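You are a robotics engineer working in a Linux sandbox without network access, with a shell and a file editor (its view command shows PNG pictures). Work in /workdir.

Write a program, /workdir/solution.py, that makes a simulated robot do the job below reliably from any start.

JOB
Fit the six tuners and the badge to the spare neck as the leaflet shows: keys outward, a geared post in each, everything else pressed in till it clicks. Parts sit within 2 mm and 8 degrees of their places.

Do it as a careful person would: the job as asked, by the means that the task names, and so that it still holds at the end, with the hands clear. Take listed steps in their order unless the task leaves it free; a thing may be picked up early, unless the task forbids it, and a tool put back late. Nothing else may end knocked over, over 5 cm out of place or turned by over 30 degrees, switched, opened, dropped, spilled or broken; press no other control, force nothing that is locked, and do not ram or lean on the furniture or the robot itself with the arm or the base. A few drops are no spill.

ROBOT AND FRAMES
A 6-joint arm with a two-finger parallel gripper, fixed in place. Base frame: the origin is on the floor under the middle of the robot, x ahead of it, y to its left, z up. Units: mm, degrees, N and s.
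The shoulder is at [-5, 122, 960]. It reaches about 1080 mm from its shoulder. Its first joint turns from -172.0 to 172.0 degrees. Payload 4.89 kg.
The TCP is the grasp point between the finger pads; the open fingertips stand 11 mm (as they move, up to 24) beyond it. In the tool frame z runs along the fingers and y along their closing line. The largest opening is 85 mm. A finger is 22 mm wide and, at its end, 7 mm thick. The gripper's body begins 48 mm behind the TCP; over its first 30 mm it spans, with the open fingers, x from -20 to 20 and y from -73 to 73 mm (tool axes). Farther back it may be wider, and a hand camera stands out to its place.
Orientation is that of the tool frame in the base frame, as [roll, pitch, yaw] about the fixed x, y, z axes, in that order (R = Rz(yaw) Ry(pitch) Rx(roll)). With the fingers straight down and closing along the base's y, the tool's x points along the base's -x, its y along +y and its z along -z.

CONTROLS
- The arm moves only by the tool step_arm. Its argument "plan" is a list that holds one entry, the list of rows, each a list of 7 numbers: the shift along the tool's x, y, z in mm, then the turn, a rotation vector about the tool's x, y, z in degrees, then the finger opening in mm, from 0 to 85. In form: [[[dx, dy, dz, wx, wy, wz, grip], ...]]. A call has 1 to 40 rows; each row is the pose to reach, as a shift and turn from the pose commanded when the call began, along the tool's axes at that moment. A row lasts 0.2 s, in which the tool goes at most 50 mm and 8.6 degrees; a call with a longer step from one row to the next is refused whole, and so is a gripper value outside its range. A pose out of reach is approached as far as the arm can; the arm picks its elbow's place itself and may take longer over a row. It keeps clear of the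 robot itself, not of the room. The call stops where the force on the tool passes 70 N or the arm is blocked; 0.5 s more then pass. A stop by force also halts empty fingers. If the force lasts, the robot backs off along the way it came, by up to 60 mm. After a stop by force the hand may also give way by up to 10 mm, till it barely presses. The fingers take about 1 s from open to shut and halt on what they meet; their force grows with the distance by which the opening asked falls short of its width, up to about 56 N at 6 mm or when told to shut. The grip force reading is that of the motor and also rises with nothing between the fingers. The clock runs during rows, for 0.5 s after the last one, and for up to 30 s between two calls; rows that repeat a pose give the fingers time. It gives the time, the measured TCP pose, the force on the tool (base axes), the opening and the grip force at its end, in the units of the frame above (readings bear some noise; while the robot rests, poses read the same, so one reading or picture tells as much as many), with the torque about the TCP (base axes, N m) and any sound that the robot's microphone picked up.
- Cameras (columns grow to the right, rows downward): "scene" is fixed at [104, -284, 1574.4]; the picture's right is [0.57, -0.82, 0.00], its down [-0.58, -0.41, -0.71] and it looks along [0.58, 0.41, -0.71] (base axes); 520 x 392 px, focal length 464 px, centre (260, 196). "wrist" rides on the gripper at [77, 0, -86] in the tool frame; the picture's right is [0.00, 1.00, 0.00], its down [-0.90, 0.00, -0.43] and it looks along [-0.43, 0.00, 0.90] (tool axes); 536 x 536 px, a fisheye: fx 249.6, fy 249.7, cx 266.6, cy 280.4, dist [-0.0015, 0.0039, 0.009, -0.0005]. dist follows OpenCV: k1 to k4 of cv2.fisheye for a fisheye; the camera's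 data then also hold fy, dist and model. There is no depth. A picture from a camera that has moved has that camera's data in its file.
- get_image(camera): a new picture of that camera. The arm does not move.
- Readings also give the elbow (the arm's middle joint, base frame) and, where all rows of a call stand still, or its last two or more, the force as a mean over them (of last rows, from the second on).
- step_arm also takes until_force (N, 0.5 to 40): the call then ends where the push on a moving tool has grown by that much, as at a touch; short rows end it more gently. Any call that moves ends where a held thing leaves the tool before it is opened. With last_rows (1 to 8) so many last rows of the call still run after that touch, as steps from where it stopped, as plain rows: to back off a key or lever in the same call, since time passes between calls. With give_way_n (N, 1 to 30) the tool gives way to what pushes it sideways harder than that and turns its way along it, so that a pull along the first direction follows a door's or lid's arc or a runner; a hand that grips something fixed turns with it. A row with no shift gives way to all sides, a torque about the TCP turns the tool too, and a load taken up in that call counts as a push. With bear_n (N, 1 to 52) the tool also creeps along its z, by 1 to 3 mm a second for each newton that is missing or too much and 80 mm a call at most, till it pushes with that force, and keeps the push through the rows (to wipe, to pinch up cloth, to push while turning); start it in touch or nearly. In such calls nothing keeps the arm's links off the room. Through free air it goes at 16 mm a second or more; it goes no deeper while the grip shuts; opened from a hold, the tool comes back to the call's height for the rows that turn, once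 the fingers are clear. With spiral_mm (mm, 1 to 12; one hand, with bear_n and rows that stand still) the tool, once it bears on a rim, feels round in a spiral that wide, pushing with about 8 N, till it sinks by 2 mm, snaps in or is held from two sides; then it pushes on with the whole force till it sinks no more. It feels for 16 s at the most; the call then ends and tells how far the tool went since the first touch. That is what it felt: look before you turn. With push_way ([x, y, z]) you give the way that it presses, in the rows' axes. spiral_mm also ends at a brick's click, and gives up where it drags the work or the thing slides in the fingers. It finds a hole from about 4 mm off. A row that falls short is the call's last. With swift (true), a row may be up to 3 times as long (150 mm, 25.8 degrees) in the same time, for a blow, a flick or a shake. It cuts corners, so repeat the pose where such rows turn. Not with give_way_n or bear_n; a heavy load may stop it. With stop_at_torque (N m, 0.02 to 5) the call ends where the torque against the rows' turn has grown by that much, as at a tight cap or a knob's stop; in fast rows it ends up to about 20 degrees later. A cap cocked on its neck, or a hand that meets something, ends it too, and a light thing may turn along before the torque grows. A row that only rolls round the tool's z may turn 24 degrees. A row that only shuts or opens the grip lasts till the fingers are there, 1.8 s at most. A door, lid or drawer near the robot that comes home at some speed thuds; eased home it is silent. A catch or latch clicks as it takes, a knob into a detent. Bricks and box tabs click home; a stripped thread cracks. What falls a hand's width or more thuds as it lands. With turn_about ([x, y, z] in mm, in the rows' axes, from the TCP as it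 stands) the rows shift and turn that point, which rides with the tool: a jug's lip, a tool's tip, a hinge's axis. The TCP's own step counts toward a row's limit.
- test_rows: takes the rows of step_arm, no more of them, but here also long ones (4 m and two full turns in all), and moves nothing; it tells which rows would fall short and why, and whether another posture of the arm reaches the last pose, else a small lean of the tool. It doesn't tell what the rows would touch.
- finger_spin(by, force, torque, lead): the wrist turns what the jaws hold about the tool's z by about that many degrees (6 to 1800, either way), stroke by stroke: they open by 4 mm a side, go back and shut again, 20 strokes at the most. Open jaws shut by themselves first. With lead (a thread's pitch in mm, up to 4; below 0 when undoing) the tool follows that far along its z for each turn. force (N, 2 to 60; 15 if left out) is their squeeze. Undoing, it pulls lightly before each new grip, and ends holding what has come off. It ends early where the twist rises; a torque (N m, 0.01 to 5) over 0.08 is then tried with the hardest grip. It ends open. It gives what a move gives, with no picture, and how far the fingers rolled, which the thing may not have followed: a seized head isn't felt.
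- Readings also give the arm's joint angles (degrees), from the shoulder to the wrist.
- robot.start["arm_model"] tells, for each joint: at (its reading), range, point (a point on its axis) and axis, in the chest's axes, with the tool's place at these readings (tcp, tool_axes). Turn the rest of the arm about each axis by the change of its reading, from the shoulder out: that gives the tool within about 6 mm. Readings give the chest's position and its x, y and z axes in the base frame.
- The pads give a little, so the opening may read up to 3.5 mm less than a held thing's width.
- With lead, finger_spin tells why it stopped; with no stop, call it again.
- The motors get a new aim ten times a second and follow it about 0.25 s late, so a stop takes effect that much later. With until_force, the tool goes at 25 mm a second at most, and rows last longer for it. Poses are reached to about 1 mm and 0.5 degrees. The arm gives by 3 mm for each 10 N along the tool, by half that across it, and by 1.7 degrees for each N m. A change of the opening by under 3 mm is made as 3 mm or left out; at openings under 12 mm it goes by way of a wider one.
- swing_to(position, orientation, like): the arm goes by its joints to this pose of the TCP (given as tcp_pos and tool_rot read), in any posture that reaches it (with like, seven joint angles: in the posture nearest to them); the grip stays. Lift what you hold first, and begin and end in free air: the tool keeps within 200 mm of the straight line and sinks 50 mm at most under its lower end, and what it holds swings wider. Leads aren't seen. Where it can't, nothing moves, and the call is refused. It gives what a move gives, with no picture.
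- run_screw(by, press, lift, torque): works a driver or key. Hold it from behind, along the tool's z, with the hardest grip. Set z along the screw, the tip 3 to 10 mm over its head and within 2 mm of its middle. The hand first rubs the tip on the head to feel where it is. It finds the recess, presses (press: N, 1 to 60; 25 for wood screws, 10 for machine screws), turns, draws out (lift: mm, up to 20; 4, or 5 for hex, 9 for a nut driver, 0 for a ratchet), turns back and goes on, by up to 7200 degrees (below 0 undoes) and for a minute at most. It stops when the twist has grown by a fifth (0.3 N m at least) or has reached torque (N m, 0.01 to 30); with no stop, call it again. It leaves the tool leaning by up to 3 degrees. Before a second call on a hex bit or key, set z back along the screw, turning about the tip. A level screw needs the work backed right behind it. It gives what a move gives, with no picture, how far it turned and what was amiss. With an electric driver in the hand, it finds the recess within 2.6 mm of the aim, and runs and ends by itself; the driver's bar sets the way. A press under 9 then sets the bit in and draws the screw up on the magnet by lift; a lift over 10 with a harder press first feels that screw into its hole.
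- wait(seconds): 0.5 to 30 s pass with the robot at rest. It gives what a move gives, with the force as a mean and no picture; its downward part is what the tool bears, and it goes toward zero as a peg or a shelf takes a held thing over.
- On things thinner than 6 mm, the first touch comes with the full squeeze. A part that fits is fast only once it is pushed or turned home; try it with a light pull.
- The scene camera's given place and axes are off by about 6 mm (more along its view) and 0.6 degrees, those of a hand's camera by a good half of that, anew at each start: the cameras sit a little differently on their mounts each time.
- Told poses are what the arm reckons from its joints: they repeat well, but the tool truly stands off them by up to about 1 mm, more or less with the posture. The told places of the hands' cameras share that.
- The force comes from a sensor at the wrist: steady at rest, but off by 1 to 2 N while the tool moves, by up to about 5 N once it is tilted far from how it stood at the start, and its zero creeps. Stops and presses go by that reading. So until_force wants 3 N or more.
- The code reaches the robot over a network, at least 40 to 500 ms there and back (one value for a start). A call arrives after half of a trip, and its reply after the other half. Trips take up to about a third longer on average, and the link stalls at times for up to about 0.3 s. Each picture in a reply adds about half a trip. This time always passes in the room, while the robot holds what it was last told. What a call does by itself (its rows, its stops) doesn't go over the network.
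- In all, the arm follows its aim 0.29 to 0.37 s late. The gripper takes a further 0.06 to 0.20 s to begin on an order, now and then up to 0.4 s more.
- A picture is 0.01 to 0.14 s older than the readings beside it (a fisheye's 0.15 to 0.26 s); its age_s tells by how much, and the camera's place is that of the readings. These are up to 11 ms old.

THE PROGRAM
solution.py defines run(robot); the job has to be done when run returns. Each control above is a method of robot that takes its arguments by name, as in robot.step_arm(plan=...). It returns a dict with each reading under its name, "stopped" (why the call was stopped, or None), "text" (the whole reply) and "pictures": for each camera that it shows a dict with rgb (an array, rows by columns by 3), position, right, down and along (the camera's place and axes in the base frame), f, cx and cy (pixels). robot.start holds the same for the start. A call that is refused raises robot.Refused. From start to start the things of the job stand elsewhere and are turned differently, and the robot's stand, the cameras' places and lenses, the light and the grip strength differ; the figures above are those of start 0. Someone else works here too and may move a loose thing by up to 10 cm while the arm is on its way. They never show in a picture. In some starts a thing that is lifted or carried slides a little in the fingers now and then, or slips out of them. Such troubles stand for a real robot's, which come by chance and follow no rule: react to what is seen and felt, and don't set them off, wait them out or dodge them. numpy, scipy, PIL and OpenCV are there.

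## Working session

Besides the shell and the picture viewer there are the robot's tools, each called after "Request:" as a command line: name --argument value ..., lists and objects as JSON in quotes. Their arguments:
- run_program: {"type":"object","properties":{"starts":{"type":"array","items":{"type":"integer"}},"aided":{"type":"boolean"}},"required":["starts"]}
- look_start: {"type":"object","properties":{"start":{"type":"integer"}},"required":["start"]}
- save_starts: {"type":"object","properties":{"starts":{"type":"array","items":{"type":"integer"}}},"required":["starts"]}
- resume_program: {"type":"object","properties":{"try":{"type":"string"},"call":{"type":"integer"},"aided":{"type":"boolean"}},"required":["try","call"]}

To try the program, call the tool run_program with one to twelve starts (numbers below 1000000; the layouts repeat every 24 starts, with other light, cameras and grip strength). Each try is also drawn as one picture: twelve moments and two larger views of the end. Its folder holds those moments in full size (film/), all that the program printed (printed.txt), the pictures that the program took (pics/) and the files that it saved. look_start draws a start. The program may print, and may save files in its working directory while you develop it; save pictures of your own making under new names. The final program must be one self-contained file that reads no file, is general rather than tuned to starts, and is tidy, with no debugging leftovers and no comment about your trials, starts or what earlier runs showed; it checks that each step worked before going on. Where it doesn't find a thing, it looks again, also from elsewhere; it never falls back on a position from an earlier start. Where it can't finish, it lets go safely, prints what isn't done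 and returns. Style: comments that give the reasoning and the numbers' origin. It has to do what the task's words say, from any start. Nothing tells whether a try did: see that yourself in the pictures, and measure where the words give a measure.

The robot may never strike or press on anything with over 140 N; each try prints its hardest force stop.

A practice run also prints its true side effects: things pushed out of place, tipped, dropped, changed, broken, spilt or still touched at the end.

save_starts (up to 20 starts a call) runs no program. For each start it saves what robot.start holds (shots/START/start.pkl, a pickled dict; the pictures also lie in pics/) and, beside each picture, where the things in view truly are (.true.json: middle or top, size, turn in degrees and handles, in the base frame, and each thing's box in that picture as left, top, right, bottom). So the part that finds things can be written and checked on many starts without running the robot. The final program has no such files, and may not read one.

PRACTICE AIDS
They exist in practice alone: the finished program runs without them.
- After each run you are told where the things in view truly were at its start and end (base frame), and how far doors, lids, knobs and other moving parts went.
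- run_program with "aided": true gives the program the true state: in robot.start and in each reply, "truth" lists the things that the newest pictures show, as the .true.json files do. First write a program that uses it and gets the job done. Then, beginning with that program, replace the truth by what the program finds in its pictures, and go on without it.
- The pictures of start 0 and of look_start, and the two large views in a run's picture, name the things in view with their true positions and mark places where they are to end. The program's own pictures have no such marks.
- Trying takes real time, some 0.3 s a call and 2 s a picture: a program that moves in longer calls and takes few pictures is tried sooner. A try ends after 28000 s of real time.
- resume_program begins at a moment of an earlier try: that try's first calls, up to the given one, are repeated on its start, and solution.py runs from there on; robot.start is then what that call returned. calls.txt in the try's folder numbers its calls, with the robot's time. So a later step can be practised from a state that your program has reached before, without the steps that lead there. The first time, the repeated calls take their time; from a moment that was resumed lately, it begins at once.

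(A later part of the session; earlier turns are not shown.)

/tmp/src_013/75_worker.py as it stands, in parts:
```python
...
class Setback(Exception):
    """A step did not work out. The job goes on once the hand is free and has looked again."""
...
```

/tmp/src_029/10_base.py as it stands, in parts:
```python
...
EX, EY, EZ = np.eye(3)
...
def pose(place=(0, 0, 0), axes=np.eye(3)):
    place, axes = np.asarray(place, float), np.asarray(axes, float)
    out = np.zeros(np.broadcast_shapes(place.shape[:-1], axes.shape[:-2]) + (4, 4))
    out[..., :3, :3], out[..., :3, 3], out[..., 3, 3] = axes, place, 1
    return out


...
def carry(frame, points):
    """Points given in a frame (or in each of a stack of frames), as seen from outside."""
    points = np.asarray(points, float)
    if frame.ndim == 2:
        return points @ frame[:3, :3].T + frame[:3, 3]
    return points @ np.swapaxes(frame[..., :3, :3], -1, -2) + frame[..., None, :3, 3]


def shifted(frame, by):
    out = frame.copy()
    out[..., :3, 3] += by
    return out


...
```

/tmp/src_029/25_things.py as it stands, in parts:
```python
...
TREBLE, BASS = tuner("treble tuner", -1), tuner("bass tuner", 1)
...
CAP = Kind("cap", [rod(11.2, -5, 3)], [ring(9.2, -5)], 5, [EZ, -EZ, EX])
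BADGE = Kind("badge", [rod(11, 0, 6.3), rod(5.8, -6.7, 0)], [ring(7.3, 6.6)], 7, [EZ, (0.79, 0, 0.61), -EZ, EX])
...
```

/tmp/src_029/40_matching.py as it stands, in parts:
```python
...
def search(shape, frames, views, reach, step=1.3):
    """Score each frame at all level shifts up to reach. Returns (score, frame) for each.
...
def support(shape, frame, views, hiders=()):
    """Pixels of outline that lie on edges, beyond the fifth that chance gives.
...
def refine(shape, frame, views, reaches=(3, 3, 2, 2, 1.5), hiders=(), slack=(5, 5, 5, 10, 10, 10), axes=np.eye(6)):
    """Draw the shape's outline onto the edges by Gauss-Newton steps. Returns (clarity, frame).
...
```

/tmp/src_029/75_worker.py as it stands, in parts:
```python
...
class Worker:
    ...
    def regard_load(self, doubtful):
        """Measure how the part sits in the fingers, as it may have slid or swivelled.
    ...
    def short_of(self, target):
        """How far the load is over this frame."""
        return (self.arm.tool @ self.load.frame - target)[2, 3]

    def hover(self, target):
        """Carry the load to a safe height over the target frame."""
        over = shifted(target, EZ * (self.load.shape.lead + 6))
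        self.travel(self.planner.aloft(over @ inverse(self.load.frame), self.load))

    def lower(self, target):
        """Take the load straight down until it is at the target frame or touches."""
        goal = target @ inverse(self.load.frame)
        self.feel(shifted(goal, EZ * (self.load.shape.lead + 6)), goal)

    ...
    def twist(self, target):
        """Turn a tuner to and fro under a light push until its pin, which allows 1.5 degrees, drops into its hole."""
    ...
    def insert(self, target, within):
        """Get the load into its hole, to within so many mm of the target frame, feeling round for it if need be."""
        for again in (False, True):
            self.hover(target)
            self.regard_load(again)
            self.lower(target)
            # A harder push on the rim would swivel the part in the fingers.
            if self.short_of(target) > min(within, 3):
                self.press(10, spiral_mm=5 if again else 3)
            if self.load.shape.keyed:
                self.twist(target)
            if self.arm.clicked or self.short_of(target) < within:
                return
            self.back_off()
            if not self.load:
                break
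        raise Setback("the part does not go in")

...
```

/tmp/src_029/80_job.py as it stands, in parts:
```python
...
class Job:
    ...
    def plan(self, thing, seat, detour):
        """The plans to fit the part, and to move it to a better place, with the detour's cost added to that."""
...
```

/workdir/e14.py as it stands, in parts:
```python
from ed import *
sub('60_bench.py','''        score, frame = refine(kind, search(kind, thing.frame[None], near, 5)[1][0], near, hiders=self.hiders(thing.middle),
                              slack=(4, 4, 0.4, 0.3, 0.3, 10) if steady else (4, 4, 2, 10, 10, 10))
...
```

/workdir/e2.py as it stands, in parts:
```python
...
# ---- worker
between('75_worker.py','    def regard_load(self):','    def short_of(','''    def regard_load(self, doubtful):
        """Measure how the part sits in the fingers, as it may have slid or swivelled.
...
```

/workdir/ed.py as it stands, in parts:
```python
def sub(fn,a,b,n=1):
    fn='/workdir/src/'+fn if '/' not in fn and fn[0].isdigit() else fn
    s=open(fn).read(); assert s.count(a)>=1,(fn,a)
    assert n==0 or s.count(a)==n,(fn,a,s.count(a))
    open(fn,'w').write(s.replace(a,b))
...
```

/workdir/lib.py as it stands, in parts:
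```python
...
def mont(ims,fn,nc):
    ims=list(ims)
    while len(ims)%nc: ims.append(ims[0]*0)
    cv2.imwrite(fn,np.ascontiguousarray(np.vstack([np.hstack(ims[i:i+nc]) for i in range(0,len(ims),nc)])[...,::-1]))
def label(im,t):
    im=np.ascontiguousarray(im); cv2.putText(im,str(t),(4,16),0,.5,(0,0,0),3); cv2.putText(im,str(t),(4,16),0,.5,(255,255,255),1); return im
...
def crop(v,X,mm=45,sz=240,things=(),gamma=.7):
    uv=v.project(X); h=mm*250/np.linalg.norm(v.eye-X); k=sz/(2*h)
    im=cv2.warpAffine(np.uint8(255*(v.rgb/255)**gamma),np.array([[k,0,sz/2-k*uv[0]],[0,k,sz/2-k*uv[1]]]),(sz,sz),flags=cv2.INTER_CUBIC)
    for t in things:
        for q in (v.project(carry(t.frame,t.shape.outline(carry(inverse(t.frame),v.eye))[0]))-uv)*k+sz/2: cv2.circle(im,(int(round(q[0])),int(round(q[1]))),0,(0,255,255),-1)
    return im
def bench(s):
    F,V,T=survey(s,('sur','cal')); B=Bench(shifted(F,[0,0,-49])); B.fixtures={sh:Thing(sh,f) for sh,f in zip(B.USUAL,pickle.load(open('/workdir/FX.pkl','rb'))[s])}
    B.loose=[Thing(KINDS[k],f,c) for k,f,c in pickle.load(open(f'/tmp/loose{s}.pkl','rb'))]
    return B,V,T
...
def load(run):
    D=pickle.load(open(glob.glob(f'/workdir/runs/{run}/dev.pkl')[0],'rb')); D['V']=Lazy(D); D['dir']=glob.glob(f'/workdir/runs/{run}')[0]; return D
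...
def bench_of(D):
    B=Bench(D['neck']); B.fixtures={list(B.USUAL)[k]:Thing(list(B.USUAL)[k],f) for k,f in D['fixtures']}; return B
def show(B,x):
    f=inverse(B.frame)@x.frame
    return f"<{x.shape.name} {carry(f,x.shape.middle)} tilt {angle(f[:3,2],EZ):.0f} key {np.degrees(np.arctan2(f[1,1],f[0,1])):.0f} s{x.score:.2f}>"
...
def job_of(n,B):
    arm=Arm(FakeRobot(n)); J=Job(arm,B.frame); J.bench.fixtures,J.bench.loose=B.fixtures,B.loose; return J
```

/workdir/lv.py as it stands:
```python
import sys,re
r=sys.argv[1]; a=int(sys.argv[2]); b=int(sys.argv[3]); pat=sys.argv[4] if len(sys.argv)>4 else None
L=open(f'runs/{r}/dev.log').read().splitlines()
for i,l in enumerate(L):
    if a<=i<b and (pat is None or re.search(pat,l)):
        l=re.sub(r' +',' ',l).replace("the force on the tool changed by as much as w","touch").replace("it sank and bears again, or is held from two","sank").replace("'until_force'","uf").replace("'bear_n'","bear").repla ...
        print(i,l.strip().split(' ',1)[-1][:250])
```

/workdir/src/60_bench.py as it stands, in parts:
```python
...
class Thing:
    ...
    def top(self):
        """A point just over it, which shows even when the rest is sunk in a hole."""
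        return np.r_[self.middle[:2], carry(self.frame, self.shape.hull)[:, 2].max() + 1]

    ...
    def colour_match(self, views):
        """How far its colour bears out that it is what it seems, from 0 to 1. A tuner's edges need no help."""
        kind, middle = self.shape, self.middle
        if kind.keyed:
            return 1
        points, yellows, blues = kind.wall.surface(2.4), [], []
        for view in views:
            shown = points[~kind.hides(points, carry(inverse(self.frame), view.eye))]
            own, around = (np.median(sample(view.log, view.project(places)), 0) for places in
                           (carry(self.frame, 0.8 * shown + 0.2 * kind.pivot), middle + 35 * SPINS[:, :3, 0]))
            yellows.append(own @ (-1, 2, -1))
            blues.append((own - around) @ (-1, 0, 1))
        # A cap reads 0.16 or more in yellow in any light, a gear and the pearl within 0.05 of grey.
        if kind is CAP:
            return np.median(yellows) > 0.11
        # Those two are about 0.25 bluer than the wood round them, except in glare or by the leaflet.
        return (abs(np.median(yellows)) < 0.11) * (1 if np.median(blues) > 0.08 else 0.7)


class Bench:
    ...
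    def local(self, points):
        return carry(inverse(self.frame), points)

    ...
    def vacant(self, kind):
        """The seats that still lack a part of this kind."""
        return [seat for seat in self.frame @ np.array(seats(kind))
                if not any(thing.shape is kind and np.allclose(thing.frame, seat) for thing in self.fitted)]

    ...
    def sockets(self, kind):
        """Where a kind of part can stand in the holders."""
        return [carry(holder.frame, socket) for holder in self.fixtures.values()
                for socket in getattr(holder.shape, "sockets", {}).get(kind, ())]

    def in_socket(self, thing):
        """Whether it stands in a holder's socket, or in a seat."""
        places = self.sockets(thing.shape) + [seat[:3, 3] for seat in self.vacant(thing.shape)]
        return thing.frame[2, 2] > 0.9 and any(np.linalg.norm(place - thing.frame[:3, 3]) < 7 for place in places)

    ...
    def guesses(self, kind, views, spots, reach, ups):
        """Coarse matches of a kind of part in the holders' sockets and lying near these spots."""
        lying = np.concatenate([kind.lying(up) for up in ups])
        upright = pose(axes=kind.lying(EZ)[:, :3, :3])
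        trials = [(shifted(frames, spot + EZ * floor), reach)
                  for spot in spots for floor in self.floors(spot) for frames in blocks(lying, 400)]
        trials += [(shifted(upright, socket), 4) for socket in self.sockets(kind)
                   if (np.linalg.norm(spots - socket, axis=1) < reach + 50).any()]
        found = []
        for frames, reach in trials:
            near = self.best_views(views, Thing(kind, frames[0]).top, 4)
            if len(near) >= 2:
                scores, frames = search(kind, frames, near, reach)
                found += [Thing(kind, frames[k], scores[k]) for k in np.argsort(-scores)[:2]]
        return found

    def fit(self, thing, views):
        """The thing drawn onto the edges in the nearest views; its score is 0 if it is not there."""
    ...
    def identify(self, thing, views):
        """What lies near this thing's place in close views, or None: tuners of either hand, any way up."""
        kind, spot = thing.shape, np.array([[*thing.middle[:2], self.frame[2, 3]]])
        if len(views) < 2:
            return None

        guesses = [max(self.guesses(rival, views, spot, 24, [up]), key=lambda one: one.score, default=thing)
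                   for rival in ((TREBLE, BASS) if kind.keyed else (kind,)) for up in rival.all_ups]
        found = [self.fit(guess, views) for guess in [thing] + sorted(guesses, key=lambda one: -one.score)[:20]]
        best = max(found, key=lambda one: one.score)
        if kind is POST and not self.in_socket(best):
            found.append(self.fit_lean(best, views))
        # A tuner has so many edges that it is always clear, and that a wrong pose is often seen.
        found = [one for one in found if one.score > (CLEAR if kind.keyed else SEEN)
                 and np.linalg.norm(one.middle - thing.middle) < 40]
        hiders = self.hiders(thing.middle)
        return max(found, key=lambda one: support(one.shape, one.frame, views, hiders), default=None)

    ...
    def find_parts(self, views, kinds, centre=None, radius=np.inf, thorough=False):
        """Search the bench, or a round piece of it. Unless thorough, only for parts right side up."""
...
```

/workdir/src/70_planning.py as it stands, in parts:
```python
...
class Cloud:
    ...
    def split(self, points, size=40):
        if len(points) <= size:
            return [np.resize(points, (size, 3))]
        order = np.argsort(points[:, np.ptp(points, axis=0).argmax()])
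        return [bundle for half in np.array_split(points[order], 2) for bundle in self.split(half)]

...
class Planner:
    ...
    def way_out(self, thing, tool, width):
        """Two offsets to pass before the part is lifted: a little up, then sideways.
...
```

View /workdir/v/a.png

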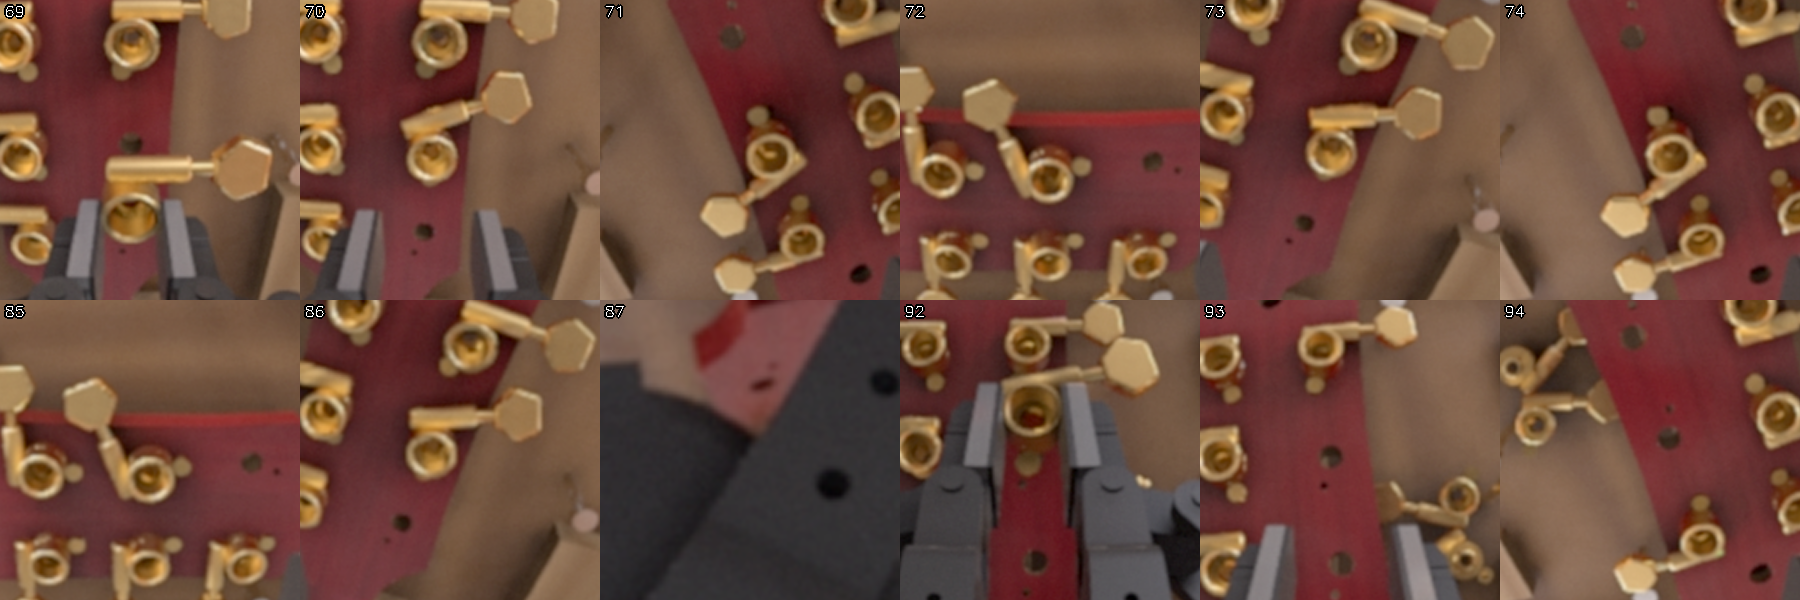

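```bash
cd /workdir; export OMP_NUM_THREADS=1 OPENBLAS_NUM_THREADS=1; grep -n 'found <ba' runs/029_start99/dev.log | cut -c1-250; python - <<'E'
from lib import *
D=load('029_start99'); X=carry(D['neck'],(-140,439,7))
B=bench_of(D)
ims=[label(crop(D['V'][i],X,30,260),i) for i in [144,145,146,147,150,151,152,153,162,163,164]]
v=D['V'][148]; ims.append(label(crop(v,carry(v.tool,(0,0,15)),30,260),148))
mont(ims,'v/a.png',6)
for i in (144,147,148,149,150,153,162):
    print(i,[(t['name'],B.local(np.array(t['centre'])),t.get('tilt'),t.get('size')) for t in D['pics'][i][3] if 'pearl' in t['name']])
E
python - <<'E'
import re,glob
# first touches of insertions: how far over the goal
rows=[]
for f in sorted(glob.glob('/workdir/runs/0[12]*/dev.log')):
    L=open(f).read().splitlines(); kind=None
    for a,b in zip(L,L[1:]):
        m=re.search(r'take <plan.*-> <(\w+)',a)
        if m: kind=m.group(1)
        if 'regard' in a and "'until_force': 5" in b:
            z=float(re.search(r'off \[([^\]]*)\]',b).group(1).split()[2]); rows.append((kind,z,f[14:28]))
import collections
for k in ('treble','bass','post','cap','badge'):
    z=sorted([(r[1],r[2]) for r in rows if r[0]==k]); print(k,len(z),z[-7:])
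E
```

```text
4: 258   found <ba [-233.   184.8    9.6] tilt 21 key -86 s0.50> <ba [-56.4 256.6  12.3] tilt 47 key -52 s0.44> <ba [-226.4  -23.8    9.9] tilt 22 key -125 s0.39> 
7: 258   found <ba [-61.5  -9.6   6.3] tilt 0 key 90 s0.67> 
201:2448    found <ba [-139.7  439.     6. ] tilt 0 key 90 s0.67> {'thorough': True}
144 []
147 []
148 []
149 []
150 []
153 []
162 []
treble 66 [(10.0, '029_start174/d'), (10.1, '017_start56/de'), (10.2, '019_start91/de'), (10.6, '015_start37/de'), (10.8, '014_start6/dev'), (10.9, '024_start115/d'), (11.1, '017_start56/de')]
bass 65 [(10.3, '017_start58/de'), (10.4, '014_start1/dev'), (10.4, '014_start6/dev'), (10.5, '014_start7/dev'), (10.9, '014_start6/dev'), (11.6, '024_start118/d'), (19.3, '029_start174/d')]
post 51 [(26.4, '024_start115/d'), (28.3, '019_start82/de'), (28.4, '014_start4/dev'), (29.5, '019_start80/de'), (31.3, '014_start4/dev'), (32.9, '014_start4/dev'), (34.8, '014_start4/dev')]
cap 91 [(4.8, '019_start84/de'), (4.8, '029_start136/d'), (4.9, '014_start3/dev'), (4.9, '017_start61/de'), (5.1, '014_start3/dev'), (5.6, '017_start61/de'), (7.7, '017_start61/de')]
badge 15 [(3.2, '024_start105/d'), (4.2, '014_start6/dev'), (4.5, '029_start99/de'), (4.7, '029_start99/de'), (5.1, '014_start5/dev'), (5.2, '014_start3/dev'), (5.4, '014_start7/dev')]
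```

View /workdir/v/a.png

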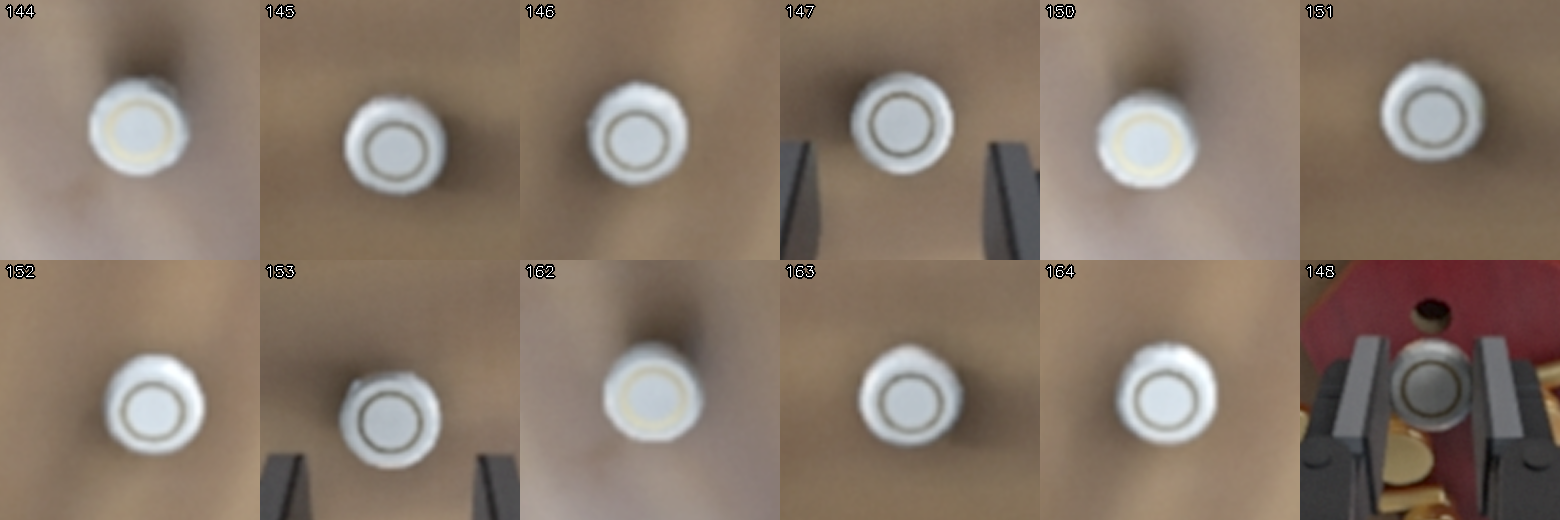

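```bash
cd /workdir; export OMP_NUM_THREADS=1 OPENBLAS_NUM_THREADS=1; python lv.py 029_start99 8 24 | cut -c1-200; python - <<'E'
from lib import *
D=load('029_start99'); B=bench_of(D)
f=[l for l in D['last'] if l[0]==147][0][2]
ims=[]
for idx in ([144,145,146],[150,151,152],[162,163,164]):
    V=[D['V'][i] for i in idx]; print([B.local(v.eye) for v in V])
    t=Thing(BADGE,f); 
    if idx[0]>144: t=Thing(BADGE,[l for l in D['last'] if l[0]==153][0][2])
    if idx[0]>160: t=Thing(BADGE,[l for l in D['last'] if l[0]==165][0][2])
    a=B.fit(t,V); up=B.fit(Thing(BADGE,pose(np.r_[t.top[:2],B.frame[2,3]+6.7])),V)
    fr=refine(BADGE,up.frame,V,slack=(4,4,3,20,20,10),reaches=(3,3,2,2,1.5,1.5,1.5))
    for x in (a,up,Thing(BADGE,fr[1],fr[0])): print(show(B,x),support(BADGE,x.frame,V))
    if idx[0]<160:
        for x in (a,up): ims+=[crop(v,a.middle,20,280,[x]) for v in V]
mont(ims,'v/a.png',6)
E
```

```text
8 >clear_head
9 <inspect <badge [-61.7 -9.6 5.9] tilt 0 key 90 s0.69>
10 take <plan 11.2 w22 tilt 20> -> <badge [-139.3 440. 8.2] tilt 22 key -90 s0.00>
11 lastlook pic36 s0.65 moved [1. 0.4 0.] [-0. -0. -0.]
12 <let_go <badge [-139.7 440. 8.9] tilt 22 key -90 s0.69>
13 >fit_one treble
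14 <inspect <treble [-64. -102.8 11.6] tilt 48 key 22 s0.53>
15 take <plan 12.9 w18 tilt 20> -> <treble [38.9 -47.5 51.5] tilt 0 key 0 s0.00>
16 lastlook pic40 s0.42 moved [0.2 0.4 0.] [-0. -0. -0.5]
17 regard pic41 moved [0.2 0. -0.4] [-0.2 1.2 0.3] lean 29 truth-est [0.6 0.2 -0.] tilt 1 vs 1
18 send#104 t251.6 {bear: 30} @[21.4 -32.1 78.9] off [0. 0.6 -1.6] tilt 30 F [-6.53, -0.55, 21.21] w 18.0 ['heard: snap']
19 <let_go <treble [38.9 -47.2 50.9] tilt 1 key -0 s0.53>
20 >fit_one treble
21 <inspect <treble [-137.9 71.8 22.3] tilt 3 key 0 s0.57>
22 take <plan 6.2 w18 tilt 3> -> <treble [38.9 -3.4 51.5] tilt 0 key 0 s0.00>
23 lastlook pic45 s0.61 moved [0. -0.1 -0.] [0. -0. -0.3]
[array([-113.9,  503.6,  186.1]), array([-207.3,  441.1,  185.5]), array([-118.9,  374.9,  185.5])]
<badge [-136.1  439.6    7.4] tilt 22 key -110 s0.68> 294.6848755897256
<badge [-137.5  440.2    5.9] tilt 0 key 90 s0.61> 247.31231533236843
<badge [-136.8  440.5    6. ] tilt 11 key 90 s0.64> 278.33985386444374
[array([-116.5,  503.1,  184.4]), array([-210.4,  442.1,  185.7]), array([-121.1,  374.5,  184.8])]
<badge [-145.   439.3    7.8] tilt 14 key -103 s0.63> 260.71672128293284
<badge [-146.1  439.5    6.4] tilt 0 key 90 s0.54> 214.0800026009535
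<badge [-145.   440.1    6.4] tilt 13 key 91 s0.61> 264.439889781577
[array([-114.7,  502.2,  185.9]), array([-207.1,  441.1,  184.9]), array([-117.6,  374.7,  185.4])]
<badge [-139.6  439.     6. ] tilt 0 key 90 s0.58> 239.99497893546092
<badge [-139.7  439.     6.2] tilt 0 key 90 s0.58> 238.2460528943632
<badge [-138.6  439.5    6.4] tilt 13 key 91 s0.63> 268.10826002359727
```

View /workdir/v/a.png

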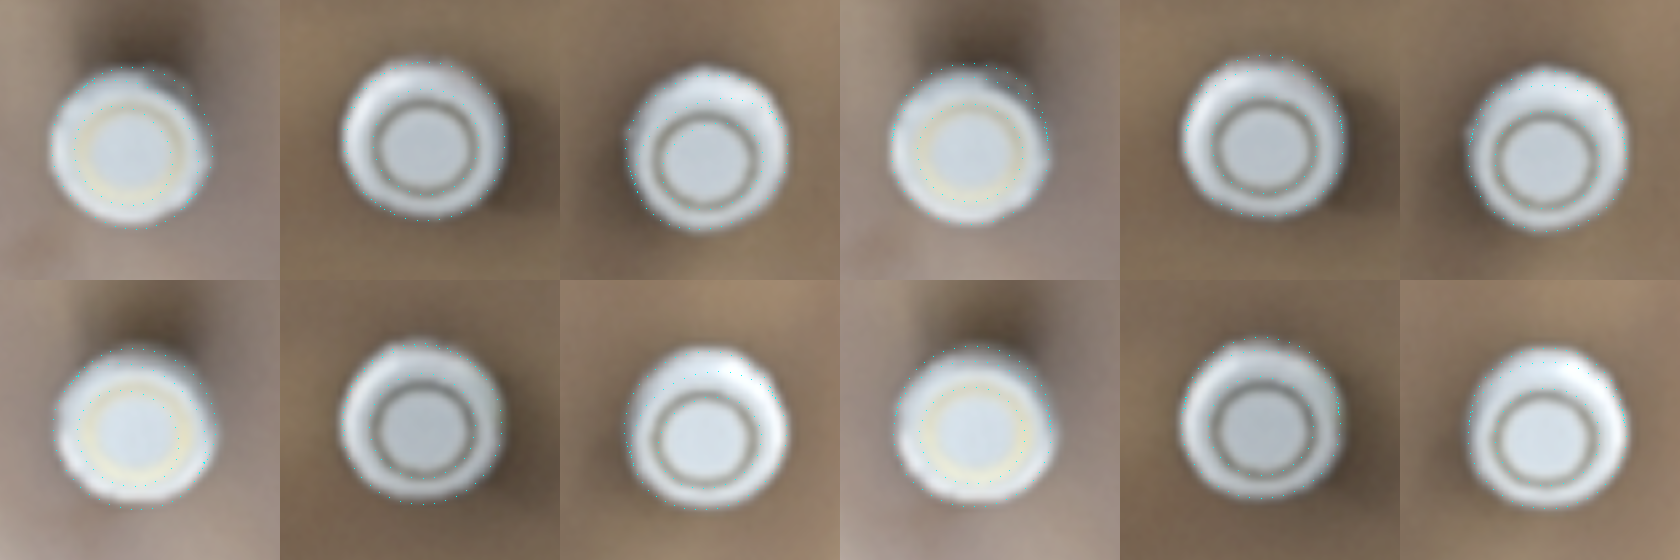

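```bash
cd /workdir; export OMP_NUM_THREADS=1 OPENBLAS_NUM_THREADS=1
cat > e15.py <<'E'
from ed import *
sub('60_bench.py','''        trials += [(shifted(upright, socket), 4) for socket in self.sockets(kind)
                   if (np.linalg.norm(spots - socket, axis=1) < reach + 50).any()]
''','''        # A tuner may also stand in a bore turned any way, 3 mm high, as its pin then misses its hole.
        bores = [seat[:3, 3] + 3 * EZ for seat in self.vacant(TREBLE) + self.vacant(BASS) if kind.keyed]
        trials += [(shifted(upright, hole), 4) for hole in self.sockets(kind) + bores
                   if (np.linalg.norm((spots - hole)[:, :2], axis=1) < reach + 40).any()]
''')
sub('60_bench.py','''"""Coarse matches of a kind of part in the holders' sockets and lying near these spots."""''','''"""Coarse matches of a kind of part near these spots, lying or standing in a hole."""''')
sub('60_bench.py','''            return None

        guesses = [max(self.guesses(rival, views, spot, 24, [up]), key=lambda one: one.score, default=thing)
                   for rival in ((TREBLE, BASS) if kind.keyed else (kind,)) for up in rival.all_ups]
        found = [self.fit(guess, views) for guess in [thing] + sorted(guesses, key=lambda one: -one.score)[:20]]
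''','''            return None
        guesses = [max(self.guesses(rival, views, spot, 24, [up]), key=lambda one: one.score, default=thing)
                   for rival in ((TREBLE, BASS) if kind.keyed else (kind,)) for up in rival.all_ups]
        # A disc does not keep the tilt at which it was let go, though its outline might seem to bear that out.
        known = [thing] if kind not in (CAP, BADGE) or self.in_socket(thing) else []
        found = [self.fit(guess, views) for guess in known + sorted(guesses, key=lambda one: -one.score)[:20]]
''')
sub('75_worker.py','''        for again in (False, True):
            self.hover(target)
            self.regard_load(again)
            self.lower(target)
''','''        kind = self.load.shape
        for again in (False, True):
            self.hover(target)
            self.regard_load(again)
            self.lower(target)
            # On the hole's rim it is within 3 mm of its lead.
            if self.short_of(target) > kind.lead + 5:
                self.lost.append(Thing(kind, target))
                raise Setback(f"something lies over the {kind.name}'s place")
''')
sub('75_worker.py','''            if self.load.shape.keyed:
                self.twist(target)''','''            if kind.keyed:
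                self.twist(target)''')
sub('75_worker.py','''raise Setback("the part does not go in")''','''raise Setback(f"the {kind.name} does not go in")''')
E
python e15.py; python - <<'E'
from lib import *
D=load('029_start174'); B=bench_of(D); V=D['V']
B.fitted=[Thing(TREBLE,s,.3) for s in B.vacant(TREBLE)]+[Thing(BASS,B.vacant(BASS)[0],.3)]
t=Thing(BASS,B.vacant(BASS)[0],.5); t0=time.time()
B.find_parts(V[77:84],[BASS],t.middle,130,thorough=True); print([show(B,x) for x in B.loose],time.time()-t0)
x=B.identify(B.loose[0],V[84:87]); print(show(B,x),B.in_socket(x))
B.loose=[x]
J=job_of(174,B); J.bench.fitted=B.fitted
f,m=J.plan(x,B.vacant(BASS)[0],10); print(f.cost,m.cost,J.planner.way_out(x,f.pick,f.width))
D=load('029_start99'); B=bench_of(D); V=D['V']
for i,idx in ((147,[144,145,146]),(153,[150,151,152])):
    print(show(B,B.identify(Thing(BADGE,[l for l in D['last'] if l[0]==i][0][2]),[V[k] for k in idx])))
E
```

```text
['<bass tuner [-36.2  -9.3  53.7] tilt 4 key -158 s0.53>'] 59.92886805534363
<bass tuner [-36.1  -9.6  53.5] tilt 4 key -157 s0.60> True
6.678582701972962 inf (array([ 0.,  0., 15.]), array([ 0.,  0., 15.]))
<badge [-137.5  440.2    5.9] tilt 0 key 90 s0.61>
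<badge [-146.1  439.5    6.4] tilt 0 key 90 s0.54>
```

```bash
cd /workdir; awk 'length>120{print FILENAME": "FNR": "length}' src/*.py; cat src/*.py dev.py > solution.py; python -c "import solution" && rm -f dev.log; cp -r src /workdir/src_030
```

```text
(no output)
```

Request:
run_program --starts '[200,201,202,203,204,205,206,207,208,209,210,211]' --aided true

```text
start 200: the program ran to its end; ended at 1853 s after 542 calls; force stops 0; side effects: none; picture: runs/030_start200/film.png
truly, at the start (base frame, mm): geared post middle [424.0, -321.0, 762.0], turned 132.0 degrees; geared post middle [535.0, -325.0, 762.0], turned 97.0 degrees; geared post middle [481.0, -592.0, 762.0], turned 4.0 degrees; geared post middle [493.0, -300.0, 762.0], turned -51.0 degrees; geared post middle [537.0, -443.0, 762.0], turned -171.0 degrees; geared post middle [428.0, -594.0, 762.0], turned 64.0 degrees; treble tuner middle [751.0, -106.0, 752.0], turned 77.0 degrees; treble tuner middle [676.0, -180.0, 749.0], turned -29.0 degrees; treble tuner middle [565.0, -181.0, 762.0], turned -135.0 degrees; bass tuner middle [793.0, -39.0, 750.0], turned -133.0 degrees; bass tuner middle [832.0, 72.0, 752.0], turned 91.0 degrees; bass tuner middle [608.0, -250.0, 750.0], turned -46.0 degrees; tuner cap middle [336.0, -374.0, 763.0], turned -135.0 degrees; tuner cap middle [367.0, -405.0, 763.0], turned -135.0 degrees; tuner cap middle [397.0, -435.0, 763.0], turned -135.0 degrees; tuner cap middle [427.0, -466.0, 763.0], turned -135.0 degrees
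truly, at the end (base frame, mm): treble tuner middle [668.0, -328.0, 792.0], turned -135.0 degrees; treble tuner middle [606.0, -390.0, 792.0], turned -134.0 degrees; treble tuner middle [637.0, -359.0, 792.0], turned -134.0 degrees; bass tuner middle [581.0, -304.0, 792.0], turned -134.0 degrees; bass tuner middle [613.0, -273.0, 792.0], turned -135.0 degrees; bass tuner middle [550.0, -335.0, 792.0], turned -134.0 degrees; tuner cap middle [596.0, -313.0, 803.0], turned -166.0 degrees; tuner cap middle [658.0, -313.0, 803.0], turned -151.0 degrees; tuner cap middle [596.0, -375.0, 803.0], turned -165.0 degrees; tuner cap middle [627.0, -344.0, 803.0], turned -152.0 degrees; tuner cap middle [627.0, -282.0, 803.0], turned -165.0 degrees; tuner cap middle [565.0, -344.0, 803.0], turned 180.0 degrees; pearl badge middle [553.0, -387.0, 789.0], turned 43.0 degrees; badge holder middle [460.0, -262.0, 747.0], turned -135.0 degrees; tuner holder middle [643.0, -78.0, 750.0], turned -135.0 degrees; gear holder middle [429.0, -433.0, 760.0], turned -135.0 degrees
All parts are fitted.

start 201: the program ran to its end; ended at 1917 s after 600 calls; force stops 0; side effects: none; picture: runs/030_start201/film.png
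truly, at the start (base frame, mm): geared post middle [577.0, -28.0, 762.0], turned -32.0 degrees; geared post middle [1045.0, -64.0, 762.0], turned -11.0 degrees; geared post middle [706.0, 95.0, 762.0], turned 162.0 degrees; geared post middle [996.0, -41.0, 762.0], turned -41.0 degrees; geared post middle [877.0, 185.0, 762.0], turned -96.0 degrees; geared post middle [757.0, -126.0, 762.0], turned -76.0 degrees; treble tuner middle [720.0, 620.0, 752.0], turned -105.0 degrees; treble tuner middle [742.0, 154.0, 752.0], turned -172.0 degrees; treble tuner middle [585.0, 63.0, 750.0], turned -147.0 degrees; bass tuner middle [752.0, 363.0, 752.0], turned 83.0 degrees; bass tuner middle [763.0, 258.0, 748.0], turned 54.0 degrees; bass tuner middle [620.0, 223.0, 762.0], turned -86.0 degrees; tuner cap middle [658.0, -51.0, 763.0], turned -88.0 degrees; tuner cap middle [701.0, -50.0, 763.0], turned -88.0 degrees; tuner cap middle [744.0, -48.0, 763.0], turned -88.0 degrees; tuner cap middle [787.0, -46.0, 763.0], turned -88.0 degrees
truly, at the end (base frame, mm): treble tuner middle [854.0, 146.0, 792.0], turned -91.0 degrees; treble tuner middle [854.0, 102.0, 792.0], turned -91.0 degrees; treble tuner middle [854.0, 190.0, 792.0], turned -90.0 degrees; bass tuner middle [776.0, 191.0, 792.0], turned -90.0 degrees; bass tuner middle [776.0, 102.0, 792.0], turned -89.0 degrees; bass tuner middle [776.0, 147.0, 792.0], turned -91.0 degrees; tuner cap middle [793.0, 106.0, 803.0], turned -120.0 degrees; tuner cap middle [837.0, 194.0, 803.0], turned -118.0 degrees; tuner cap middle [837.0, 150.0, 803.0], turned -119.0 degrees; tuner cap middle [793.0, 194.0, 803.0], turned -119.0 degrees; tuner cap middle [793.0, 150.0, 803.0], turned -148.0 degrees; tuner cap middle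 [837.0, 106.0, 803.0], turned -119.0 degrees; pearl badge middle [815.0, 67.0, 789.0], turned -66.0 degrees; badge holder middle [660.0, 90.0, 747.0], turned -90.0 degrees; tuner holder middle [631.0, 303.0, 750.0], turned -86.0 degrees; gear holder middle [764.0, -23.0, 760.0], turned -88.0 degrees
Setback: there is no post where one was expected.
Setback: the badge is not in the fingers as it should be.
All parts are fitted.

start 202: the program ran to its end; ended at 2029 s after 584 calls; force stops 0; side effects: none; picture: runs/030_start202/film.png
truly, at the start (base frame, mm): geared post middle [610.0, 4.0, 762.0], turned 97.0 degrees; geared post middle [699.0, -14.0, 762.0], turned -24.0 degrees; geared post middle [592.0, 78.0, 762.0], turned 122.0 degrees; geared post middle [713.0, 52.0, 762.0], turned 144.0 degrees; geared post middle [635.0, 115.0, 762.0], turned 146.0 degrees; treble tuner middle [565.0, 165.0, 752.0], turned -162.0 degrees; treble tuner middle [764.0, 298.0, 750.0], turned -69.0 degrees; treble tuner middle [571.0, 297.0, 750.0], turned 14.0 degrees; bass tuner middle [672.0, 545.0, 750.0], turned -16.0 degrees; bass tuner middle [753.0, 369.0, 752.0], turned -113.0 degrees; bass tuner middle [582.0, -67.0, 752.0], turned -109.0 degrees; tuner cap middle [662.0, -148.0, 763.0], turned -86.0 degrees; tuner cap middle [705.0, -145.0, 763.0], turned -86.0 degrees; tuner cap middle [748.0, -142.0, 763.0], turned -86.0 degrees; tuner cap middle [791.0, -139.0, 763.0], turned -86.0 degrees; tuner cap middle [834.0, -135.0, 763.0], turned -86.0 degrees
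truly, at the end (base frame, mm): treble tuner middle [854.0, 141.0, 792.0], turned -90.0 degrees; treble tuner middle [854.0, 52.0, 792.0], turned -91.0 degrees; treble tuner middle [854.0, 96.0, 792.0], turned -90.0 degrees; bass tuner middle [776.0, 96.0, 792.0], turned -88.0 degrees; bass tuner middle [776.0, 53.0, 792.0], turned -91.0 degrees; bass tuner middle [776.0, 140.0, 792.0], turned -89.0 degrees; tuner cap middle [793.0, 144.0, 803.0], turned -106.0 degrees; tuner cap middle [793.0, 100.0, 803.0], turned -150.0 degrees; tuner cap middle [793.0, 56.0, 803.0], turned -150.0 degrees; tuner cap middle [837.0, 144.0, 803.0], turned -120.0 degrees; tuner cap middle [837.0, 100.0, 803.0], turned -119.0 degrees; tuner cap middle [837.0, 56.0, 803.0], turned -33.0 degrees; pearl badge middle [815.0, 17.0, 789.0], turned 35.0 degrees; badge holder middle [660.0, 40.0, 747.0], turned -90.0 degrees; tuner holder middle [660.0, 300.0, 750.0], turned -90.0 degrees; gear holder middle [768.0, -116.0, 760.0], turned -86.0 degrees
Setback: the post is not in the fingers as it should be.
Setback: the badge is no longer where it was.
All parts are fitted.

start 203: the simulator could not run this start; take another

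start 204: the simulator could not run this start; take another

start 205: the program ran to its end; ended at 1891 s after 587 calls; force stops 0; side effects: none; picture: runs/030_start205/film.png
truly, at the start (base frame, mm): geared post middle [699.0, 529.0, 762.0], turned -69.0 degrees; geared post middle [656.0, 569.0, 762.0], turned 100.0 degrees; geared post middle [689.0, 384.0, 762.0], turned 30.0 degrees; geared post middle [454.0, 808.0, 762.0], turned 90.0 degrees; geared post middle [641.0, 376.0, 762.0], turned 63.0 degrees; geared post middle [385.0, 616.0, 762.0], turned 120.0 degrees; treble tuner middle [58.0, 838.0, 750.0], turned 143.0 degrees; treble tuner middle [270.0, 614.0, 762.0], turned -47.0 degrees; treble tuner middle [438.0, 733.0, 752.0], turned 3.0 degrees; bass tuner middle [177.0, 664.0, 762.0], turned -47.0 degrees; bass tuner middle [164.0, 839.0, 752.0], turned 129.0 degrees; bass tuner middle [249.0, 747.0, 752.0], turned -134.0 degrees; tuner cap middle [475.0, 339.0, 763.0], turned -47.0 degrees; tuner cap middle [506.0, 369.0, 763.0], turned -47.0 degrees; tuner cap middle [538.0, 398.0, 763.0], turned -47.0 degrees; tuner cap middle [569.0, 428.0, 763.0], turned -47.0 degrees
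truly, at the end (base frame, mm): treble tuner middle [500.0, 637.0, 792.0], turned -45.0 degrees; treble tuner middle [469.0, 668.0, 792.0], turned -44.0 degrees; treble tuner middle [531.0, 606.0, 792.0], turned -45.0 degrees; bass tuner middle [476.0, 550.0, 792.0], turned -45.0 degrees; bass tuner middle [414.0, 613.0, 792.0], turned -46.0 degrees; bass tuner middle [445.0, 582.0, 792.0], turned -46.0 degrees; tuner cap middle [424.0, 627.0, 803.0], turned -61.0 degrees; tuner cap middle [455.0, 596.0, 803.0], turned -92.0 degrees; tuner cap middle [517.0, 596.0, 803.0], turned -62.0 degrees; tuner cap middle [486.0, 565.0, 803.0], turned -77.0 degrees; tuner cap middle [455.0, 658.0, 803.0], turned -62.0 degrees; tuner cap middle [486.0, 627.0, 803.0], turned -61.0 degrees; pearl badge middle [529.0, 553.0, 789.0], turned -150.0 degrees; badge holder middle [403.0, 460.0, 747.0], turned -45.0 degrees; tuner holder middle [238.0, 623.0, 750.0], turned -47.0 degrees; gear holder middle [536.0, 431.0, 760.0], turned -47.0 degrees
Setback: there is no cap where one was expected.
All parts are fitted.

start 206: the simulator could not run this start; take another

start 207: the simulator could not run this start; take another

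start 208: the program ran to its end; ended at 1870 s after 579 calls; force stops 0; side effects: none; picture: runs/030_start208/film.png
truly, at the start (base frame, mm): geared post middle [861.0, -67.0, 762.0], turned -88.0 degrees; geared post middle [931.0, -105.0, 762.0], turned 157.0 degrees; geared post middle [660.0, 27.0, 762.0], turned 8.0 degrees; geared post middle [928.0, 221.0, 762.0], turned 57.0 degrees; geared post middle [784.0, 197.0, 762.0], turned 101.0 degrees; geared post middle [958.0, 337.0, 762.0], turned 18.0 degrees; treble tuner middle [809.0, 574.0, 752.0], turned -77.0 degrees; treble tuner middle [727.0, 372.0, 762.0], turned -90.0 degrees; treble tuner middle [727.0, 272.0, 762.0], turned -90.0 degrees; bass tuner middle [804.0, 498.0, 752.0], turned -13.0 degrees; bass tuner middle [795.0, 284.0, 752.0], turned 162.0 degrees; bass tuner middle [616.0, 253.0, 752.0], turned 164.0 degrees; tuner cap middle [706.0, -2.0, 763.0], turned -95.0 degrees; tuner cap middle [749.0, -6.0, 763.0], turned -95.0 degrees; tuner cap middle [792.0, -9.0, 763.0], turned -95.0 degrees; tuner cap middle [835.0, -13.0, 763.0], turned -95.0 degrees
truly, at the end (base frame, mm): treble tuner middle [904.0, 196.0, 792.0], turned -91.0 degrees; treble tuner middle [904.0, 240.0, 792.0], turned -91.0 degrees; treble tuner middle [904.0, 153.0, 792.0], turned -90.0 degrees; bass tuner middle [826.0, 241.0, 792.0], turned -91.0 degrees; bass tuner middle [826.0, 152.0, 792.0], turned -89.0 degrees; bass tuner middle [826.0, 197.0, 792.0], turned -90.0 degrees; tuner cap middle [843.0, 156.0, 803.0], turned -108.0 degrees; tuner cap middle [887.0, 244.0, 803.0], turned -116.0 degrees; tuner cap middle [843.0, 244.0, 803.0], turned -107.0 degrees; tuner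 cap middle [843.0, 200.0, 803.0], turned -139.0 degrees; tuner cap middle [887.0, 156.0, 803.0], turned -116.0 degrees; tuner cap middle [887.0, 200.0, 803.0], turned -93.0 degrees; pearl badge middle [865.0, 117.0, 789.0], turned -29.0 degrees; badge holder middle [710.0, 140.0, 747.0], turned -90.0 degrees; tuner holder middle [710.0, 400.0, 750.0], turned -90.0 degrees; gear holder middle [815.0, 14.0, 760.0], turned -95.0 degrees
Setback: the bass tuner is not in the fingers as it should be.
All parts are fitted.

start 209: the program ran to its end; ended at 1855 s after 560 calls; force stops 0; side effects: none; picture: runs/030_start209/film.png
truly, at the start (base frame, mm): geared post middle [570.0, 179.0, 762.0], turned -123.0 degrees; geared post middle [594.0, 299.0, 762.0], turned 59.0 degrees; geared post middle [714.0, 346.0, 762.0], turned 145.0 degrees; geared post middle [612.0, 192.0, 762.0], turned -6.0 degrees; geared post middle [535.0, 133.0, 762.0], turned -162.0 degrees; geared post middle [704.0, 245.0, 762.0], turned 85.0 degrees; treble tuner middle [697.0, 615.0, 752.0], turned -52.0 degrees; treble tuner middle [596.0, 473.0, 762.0], turned -86.0 degrees; treble tuner middle [604.0, 373.0, 762.0], turned -86.0 degrees; bass tuner middle [555.0, 570.0, 762.0], turned -86.0 degrees; bass tuner middle [653.0, 762.0, 752.0], turned -123.0 degrees; bass tuner middle [703.0, 490.0, 750.0], turned -92.0 degrees; tuner cap middle [592.0, 69.0, 763.0], turned -89.0 degrees; tuner cap middle [635.0, 70.0, 763.0], turned -89.0 degrees; tuner cap middle [678.0, 70.0, 763.0], turned -89.0 degrees; tuner cap middle [721.0, 71.0, 763.0], turned -89.0 degrees
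truly, at the end (base frame, mm): treble tuner middle [804.0, 297.0, 792.0], turned -90.0 degrees; treble tuner middle [804.0, 341.0, 792.0], turned -89.0 degrees; bass tuner middle [726.0, 341.0, 792.0], turned -91.0 degrees; bass tuner middle [726.0, 296.0, 792.0], turned -88.0 degrees; bass tuner middle [726.0, 253.0, 792.0], turned -91.0 degrees; tuner cap middle [743.0, 344.0, 803.0], turned -76.0 degrees; tuner cap middle [787.0, 344.0, 803.0], turned -45.0 degrees; tuner cap middle [787.0, 300.0, 803.0], turned -45.0 degrees; tuner cap middle [743.0, 300.0, 803.0], turned -60.0 degrees; tuner cap middle [743.0, 256.0, 803.0], turned -76.0 degrees; pearl badge middle [765.0, 217.0, 789.0], turned 78.0 degrees; badge holder middle [610.0, 240.0, 747.0], turned -90.0 degrees; tuner holder middle [577.0, 500.0, 750.0], turned -86.0 degrees; gear holder middle [696.0, 93.0, 760.0], turned -90.0 degrees; leaflet middle [1034.0, 308.0, 873.0], turned -91.0 degrees
All parts are fitted.

start 210: the simulator could not run this start; take another

start 211: the program ran to its end; ended at 1648 s after 513 calls; force stops 0; side effects: none; picture: runs/030_start211/film.png
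truly, at the start (base frame, mm): geared post middle [651.0, 105.0, 762.0], turned 64.0 degrees; geared post middle [800.0, -92.0, 762.0], turned 96.0 degrees; geared post middle [762.0, 300.0, 762.0], turned -15.0 degrees; geared post middle [634.0, 319.0, 762.0], turned -164.0 degrees; geared post middle [813.0, 59.0, 762.0], turned 16.0 degrees; geared post middle [643.0, 141.0, 762.0], turned 139.0 degrees; treble tuner middle [657.0, 512.0, 752.0], turned -67.0 degrees; treble tuner middle [462.0, 455.0, 752.0], turned -154.0 degrees; treble tuner middle [478.0, 270.0, 750.0], turned 7.0 degrees; bass tuner middle [636.0, 441.0, 752.0], turned -179.0 degrees; bass tuner middle [543.0, 422.0, 762.0], turned -90.0 degrees; bass tuner middle [781.0, 243.0, 752.0], turned -168.0 degrees; tuner cap middle [553.0, -27.0, 763.0], turned -90.0 degrees; tuner cap middle [596.0, -27.0, 763.0], turned -90.0 degrees; tuner cap middle [639.0, -27.0, 763.0], turned -90.0 degrees; tuner cap middle [682.0, -27.0, 763.0], turned -90.0 degrees
truly, at the end (base frame, mm): treble tuner middle [754.0, 240.0, 792.0], turned -91.0 degrees; treble tuner middle [754.0, 196.0, 792.0], turned -90.0 degrees; bass tuner middle [676.0, 152.0, 792.0], turned -89.0 degrees; bass tuner middle [676.0, 197.0, 792.0], turned -90.0 degrees; bass tuner middle [676.0, 240.0, 792.0], turned -89.0 degrees; tuner cap middle [737.0, 200.0, 803.0], turned -105.0 degrees; tuner cap middle [737.0, 244.0, 803.0], turned -106.0 degrees; tuner cap middle [693.0, 244.0, 803.0], turned -120.0 degrees; tuner cap middle [693.0, 200.0, 803.0], turned -136.0 degrees; tuner cap middle [693.0, 156.0, 803.0], turned -135.0 degrees; pearl badge middle [715.0, 117.0, 789.0], turned 165.0 degrees; badge holder middle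 [560.0, 140.0, 747.0], turned -90.0 degrees; tuner holder middle [560.0, 400.0, 750.0], turned -90.0 degrees; gear holder middle [660.0, -3.0, 760.0], turned -90.0 degrees; leaflet middle [952.0, 285.0, 873.0], turned -87.0 degrees
All parts are fitted.
```

```bash
cd /workdir; export OMP_NUM_THREADS=1 OPENBLAS_NUM_THREADS=1; grep -n "\.edges\b\|\.log\b\|\.busy\|\.redness" src/*.py | cut -c1-170; git diff --stat 2>/dev/null | tail -1; diff -r src src_030 && echo same
```

```text
src/20_shapes.py:145:                            zip(*(solid.edges(eye, self.spacing) for solid in self.drawn)))
src/30_view.py:33:        self.log = cv2.GaussianBlur(np.log(self.rgb.astype(np.float32) + 20), (0, 0), 0.7)
src/30_view.py:70:        stretched = self.log + cv2.GaussianBlur(2 * (self.rgb / np.float32(255)) ** 8, (0, 0), 0.7)
src/30_view.py:77:        size = np.hypot(self.edges[..., 0], self.edges[..., 1]) + 1e-9
src/30_view.py:79:        along = np.maximum(self.edges @ np.float32([np.cos(ways), np.sin(ways)]) / size[..., None], 0) ** 2
src/30_view.py:87:        size = np.hypot(self.edges[..., 0], self.edges[..., 1])[..., None]
src/30_view.py:89:        mean = cv2.GaussianBlur(np.dstack([size, self.edges]) * weight, (0, 0), 6)
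src/30_view.py:95:        return self.log[..., 0] - 2 * self.log[..., 1] + self.log[..., 2]
src/40_matching.py:86:    edges = sample(view.edges, pixels[:, None] + steps[:, None] * normals[:, None])
src/55_neck.py:14:    red = np.mean([np.clip((sample(view.redness, view.project(grid)) - 0.25) / 0.35, 0, 1) for view in views], 0)
src/60_bench.py:46:            own, around = (np.median(sample(view.log, view.project(places)), 0) for places in
src/60_bench.py:175:            total, weight = total + share * np.log(sample(view.busy, pixels) + 0.02), weight + share
src/60_bench.py:252:            return np.mean([sample(view.redness, view.project(top)) > -0.1 for view in views]) > 0.8
src/60_bench.py:286:                spots = self.busy_spots(views, grid, wanted, 24)
same
```

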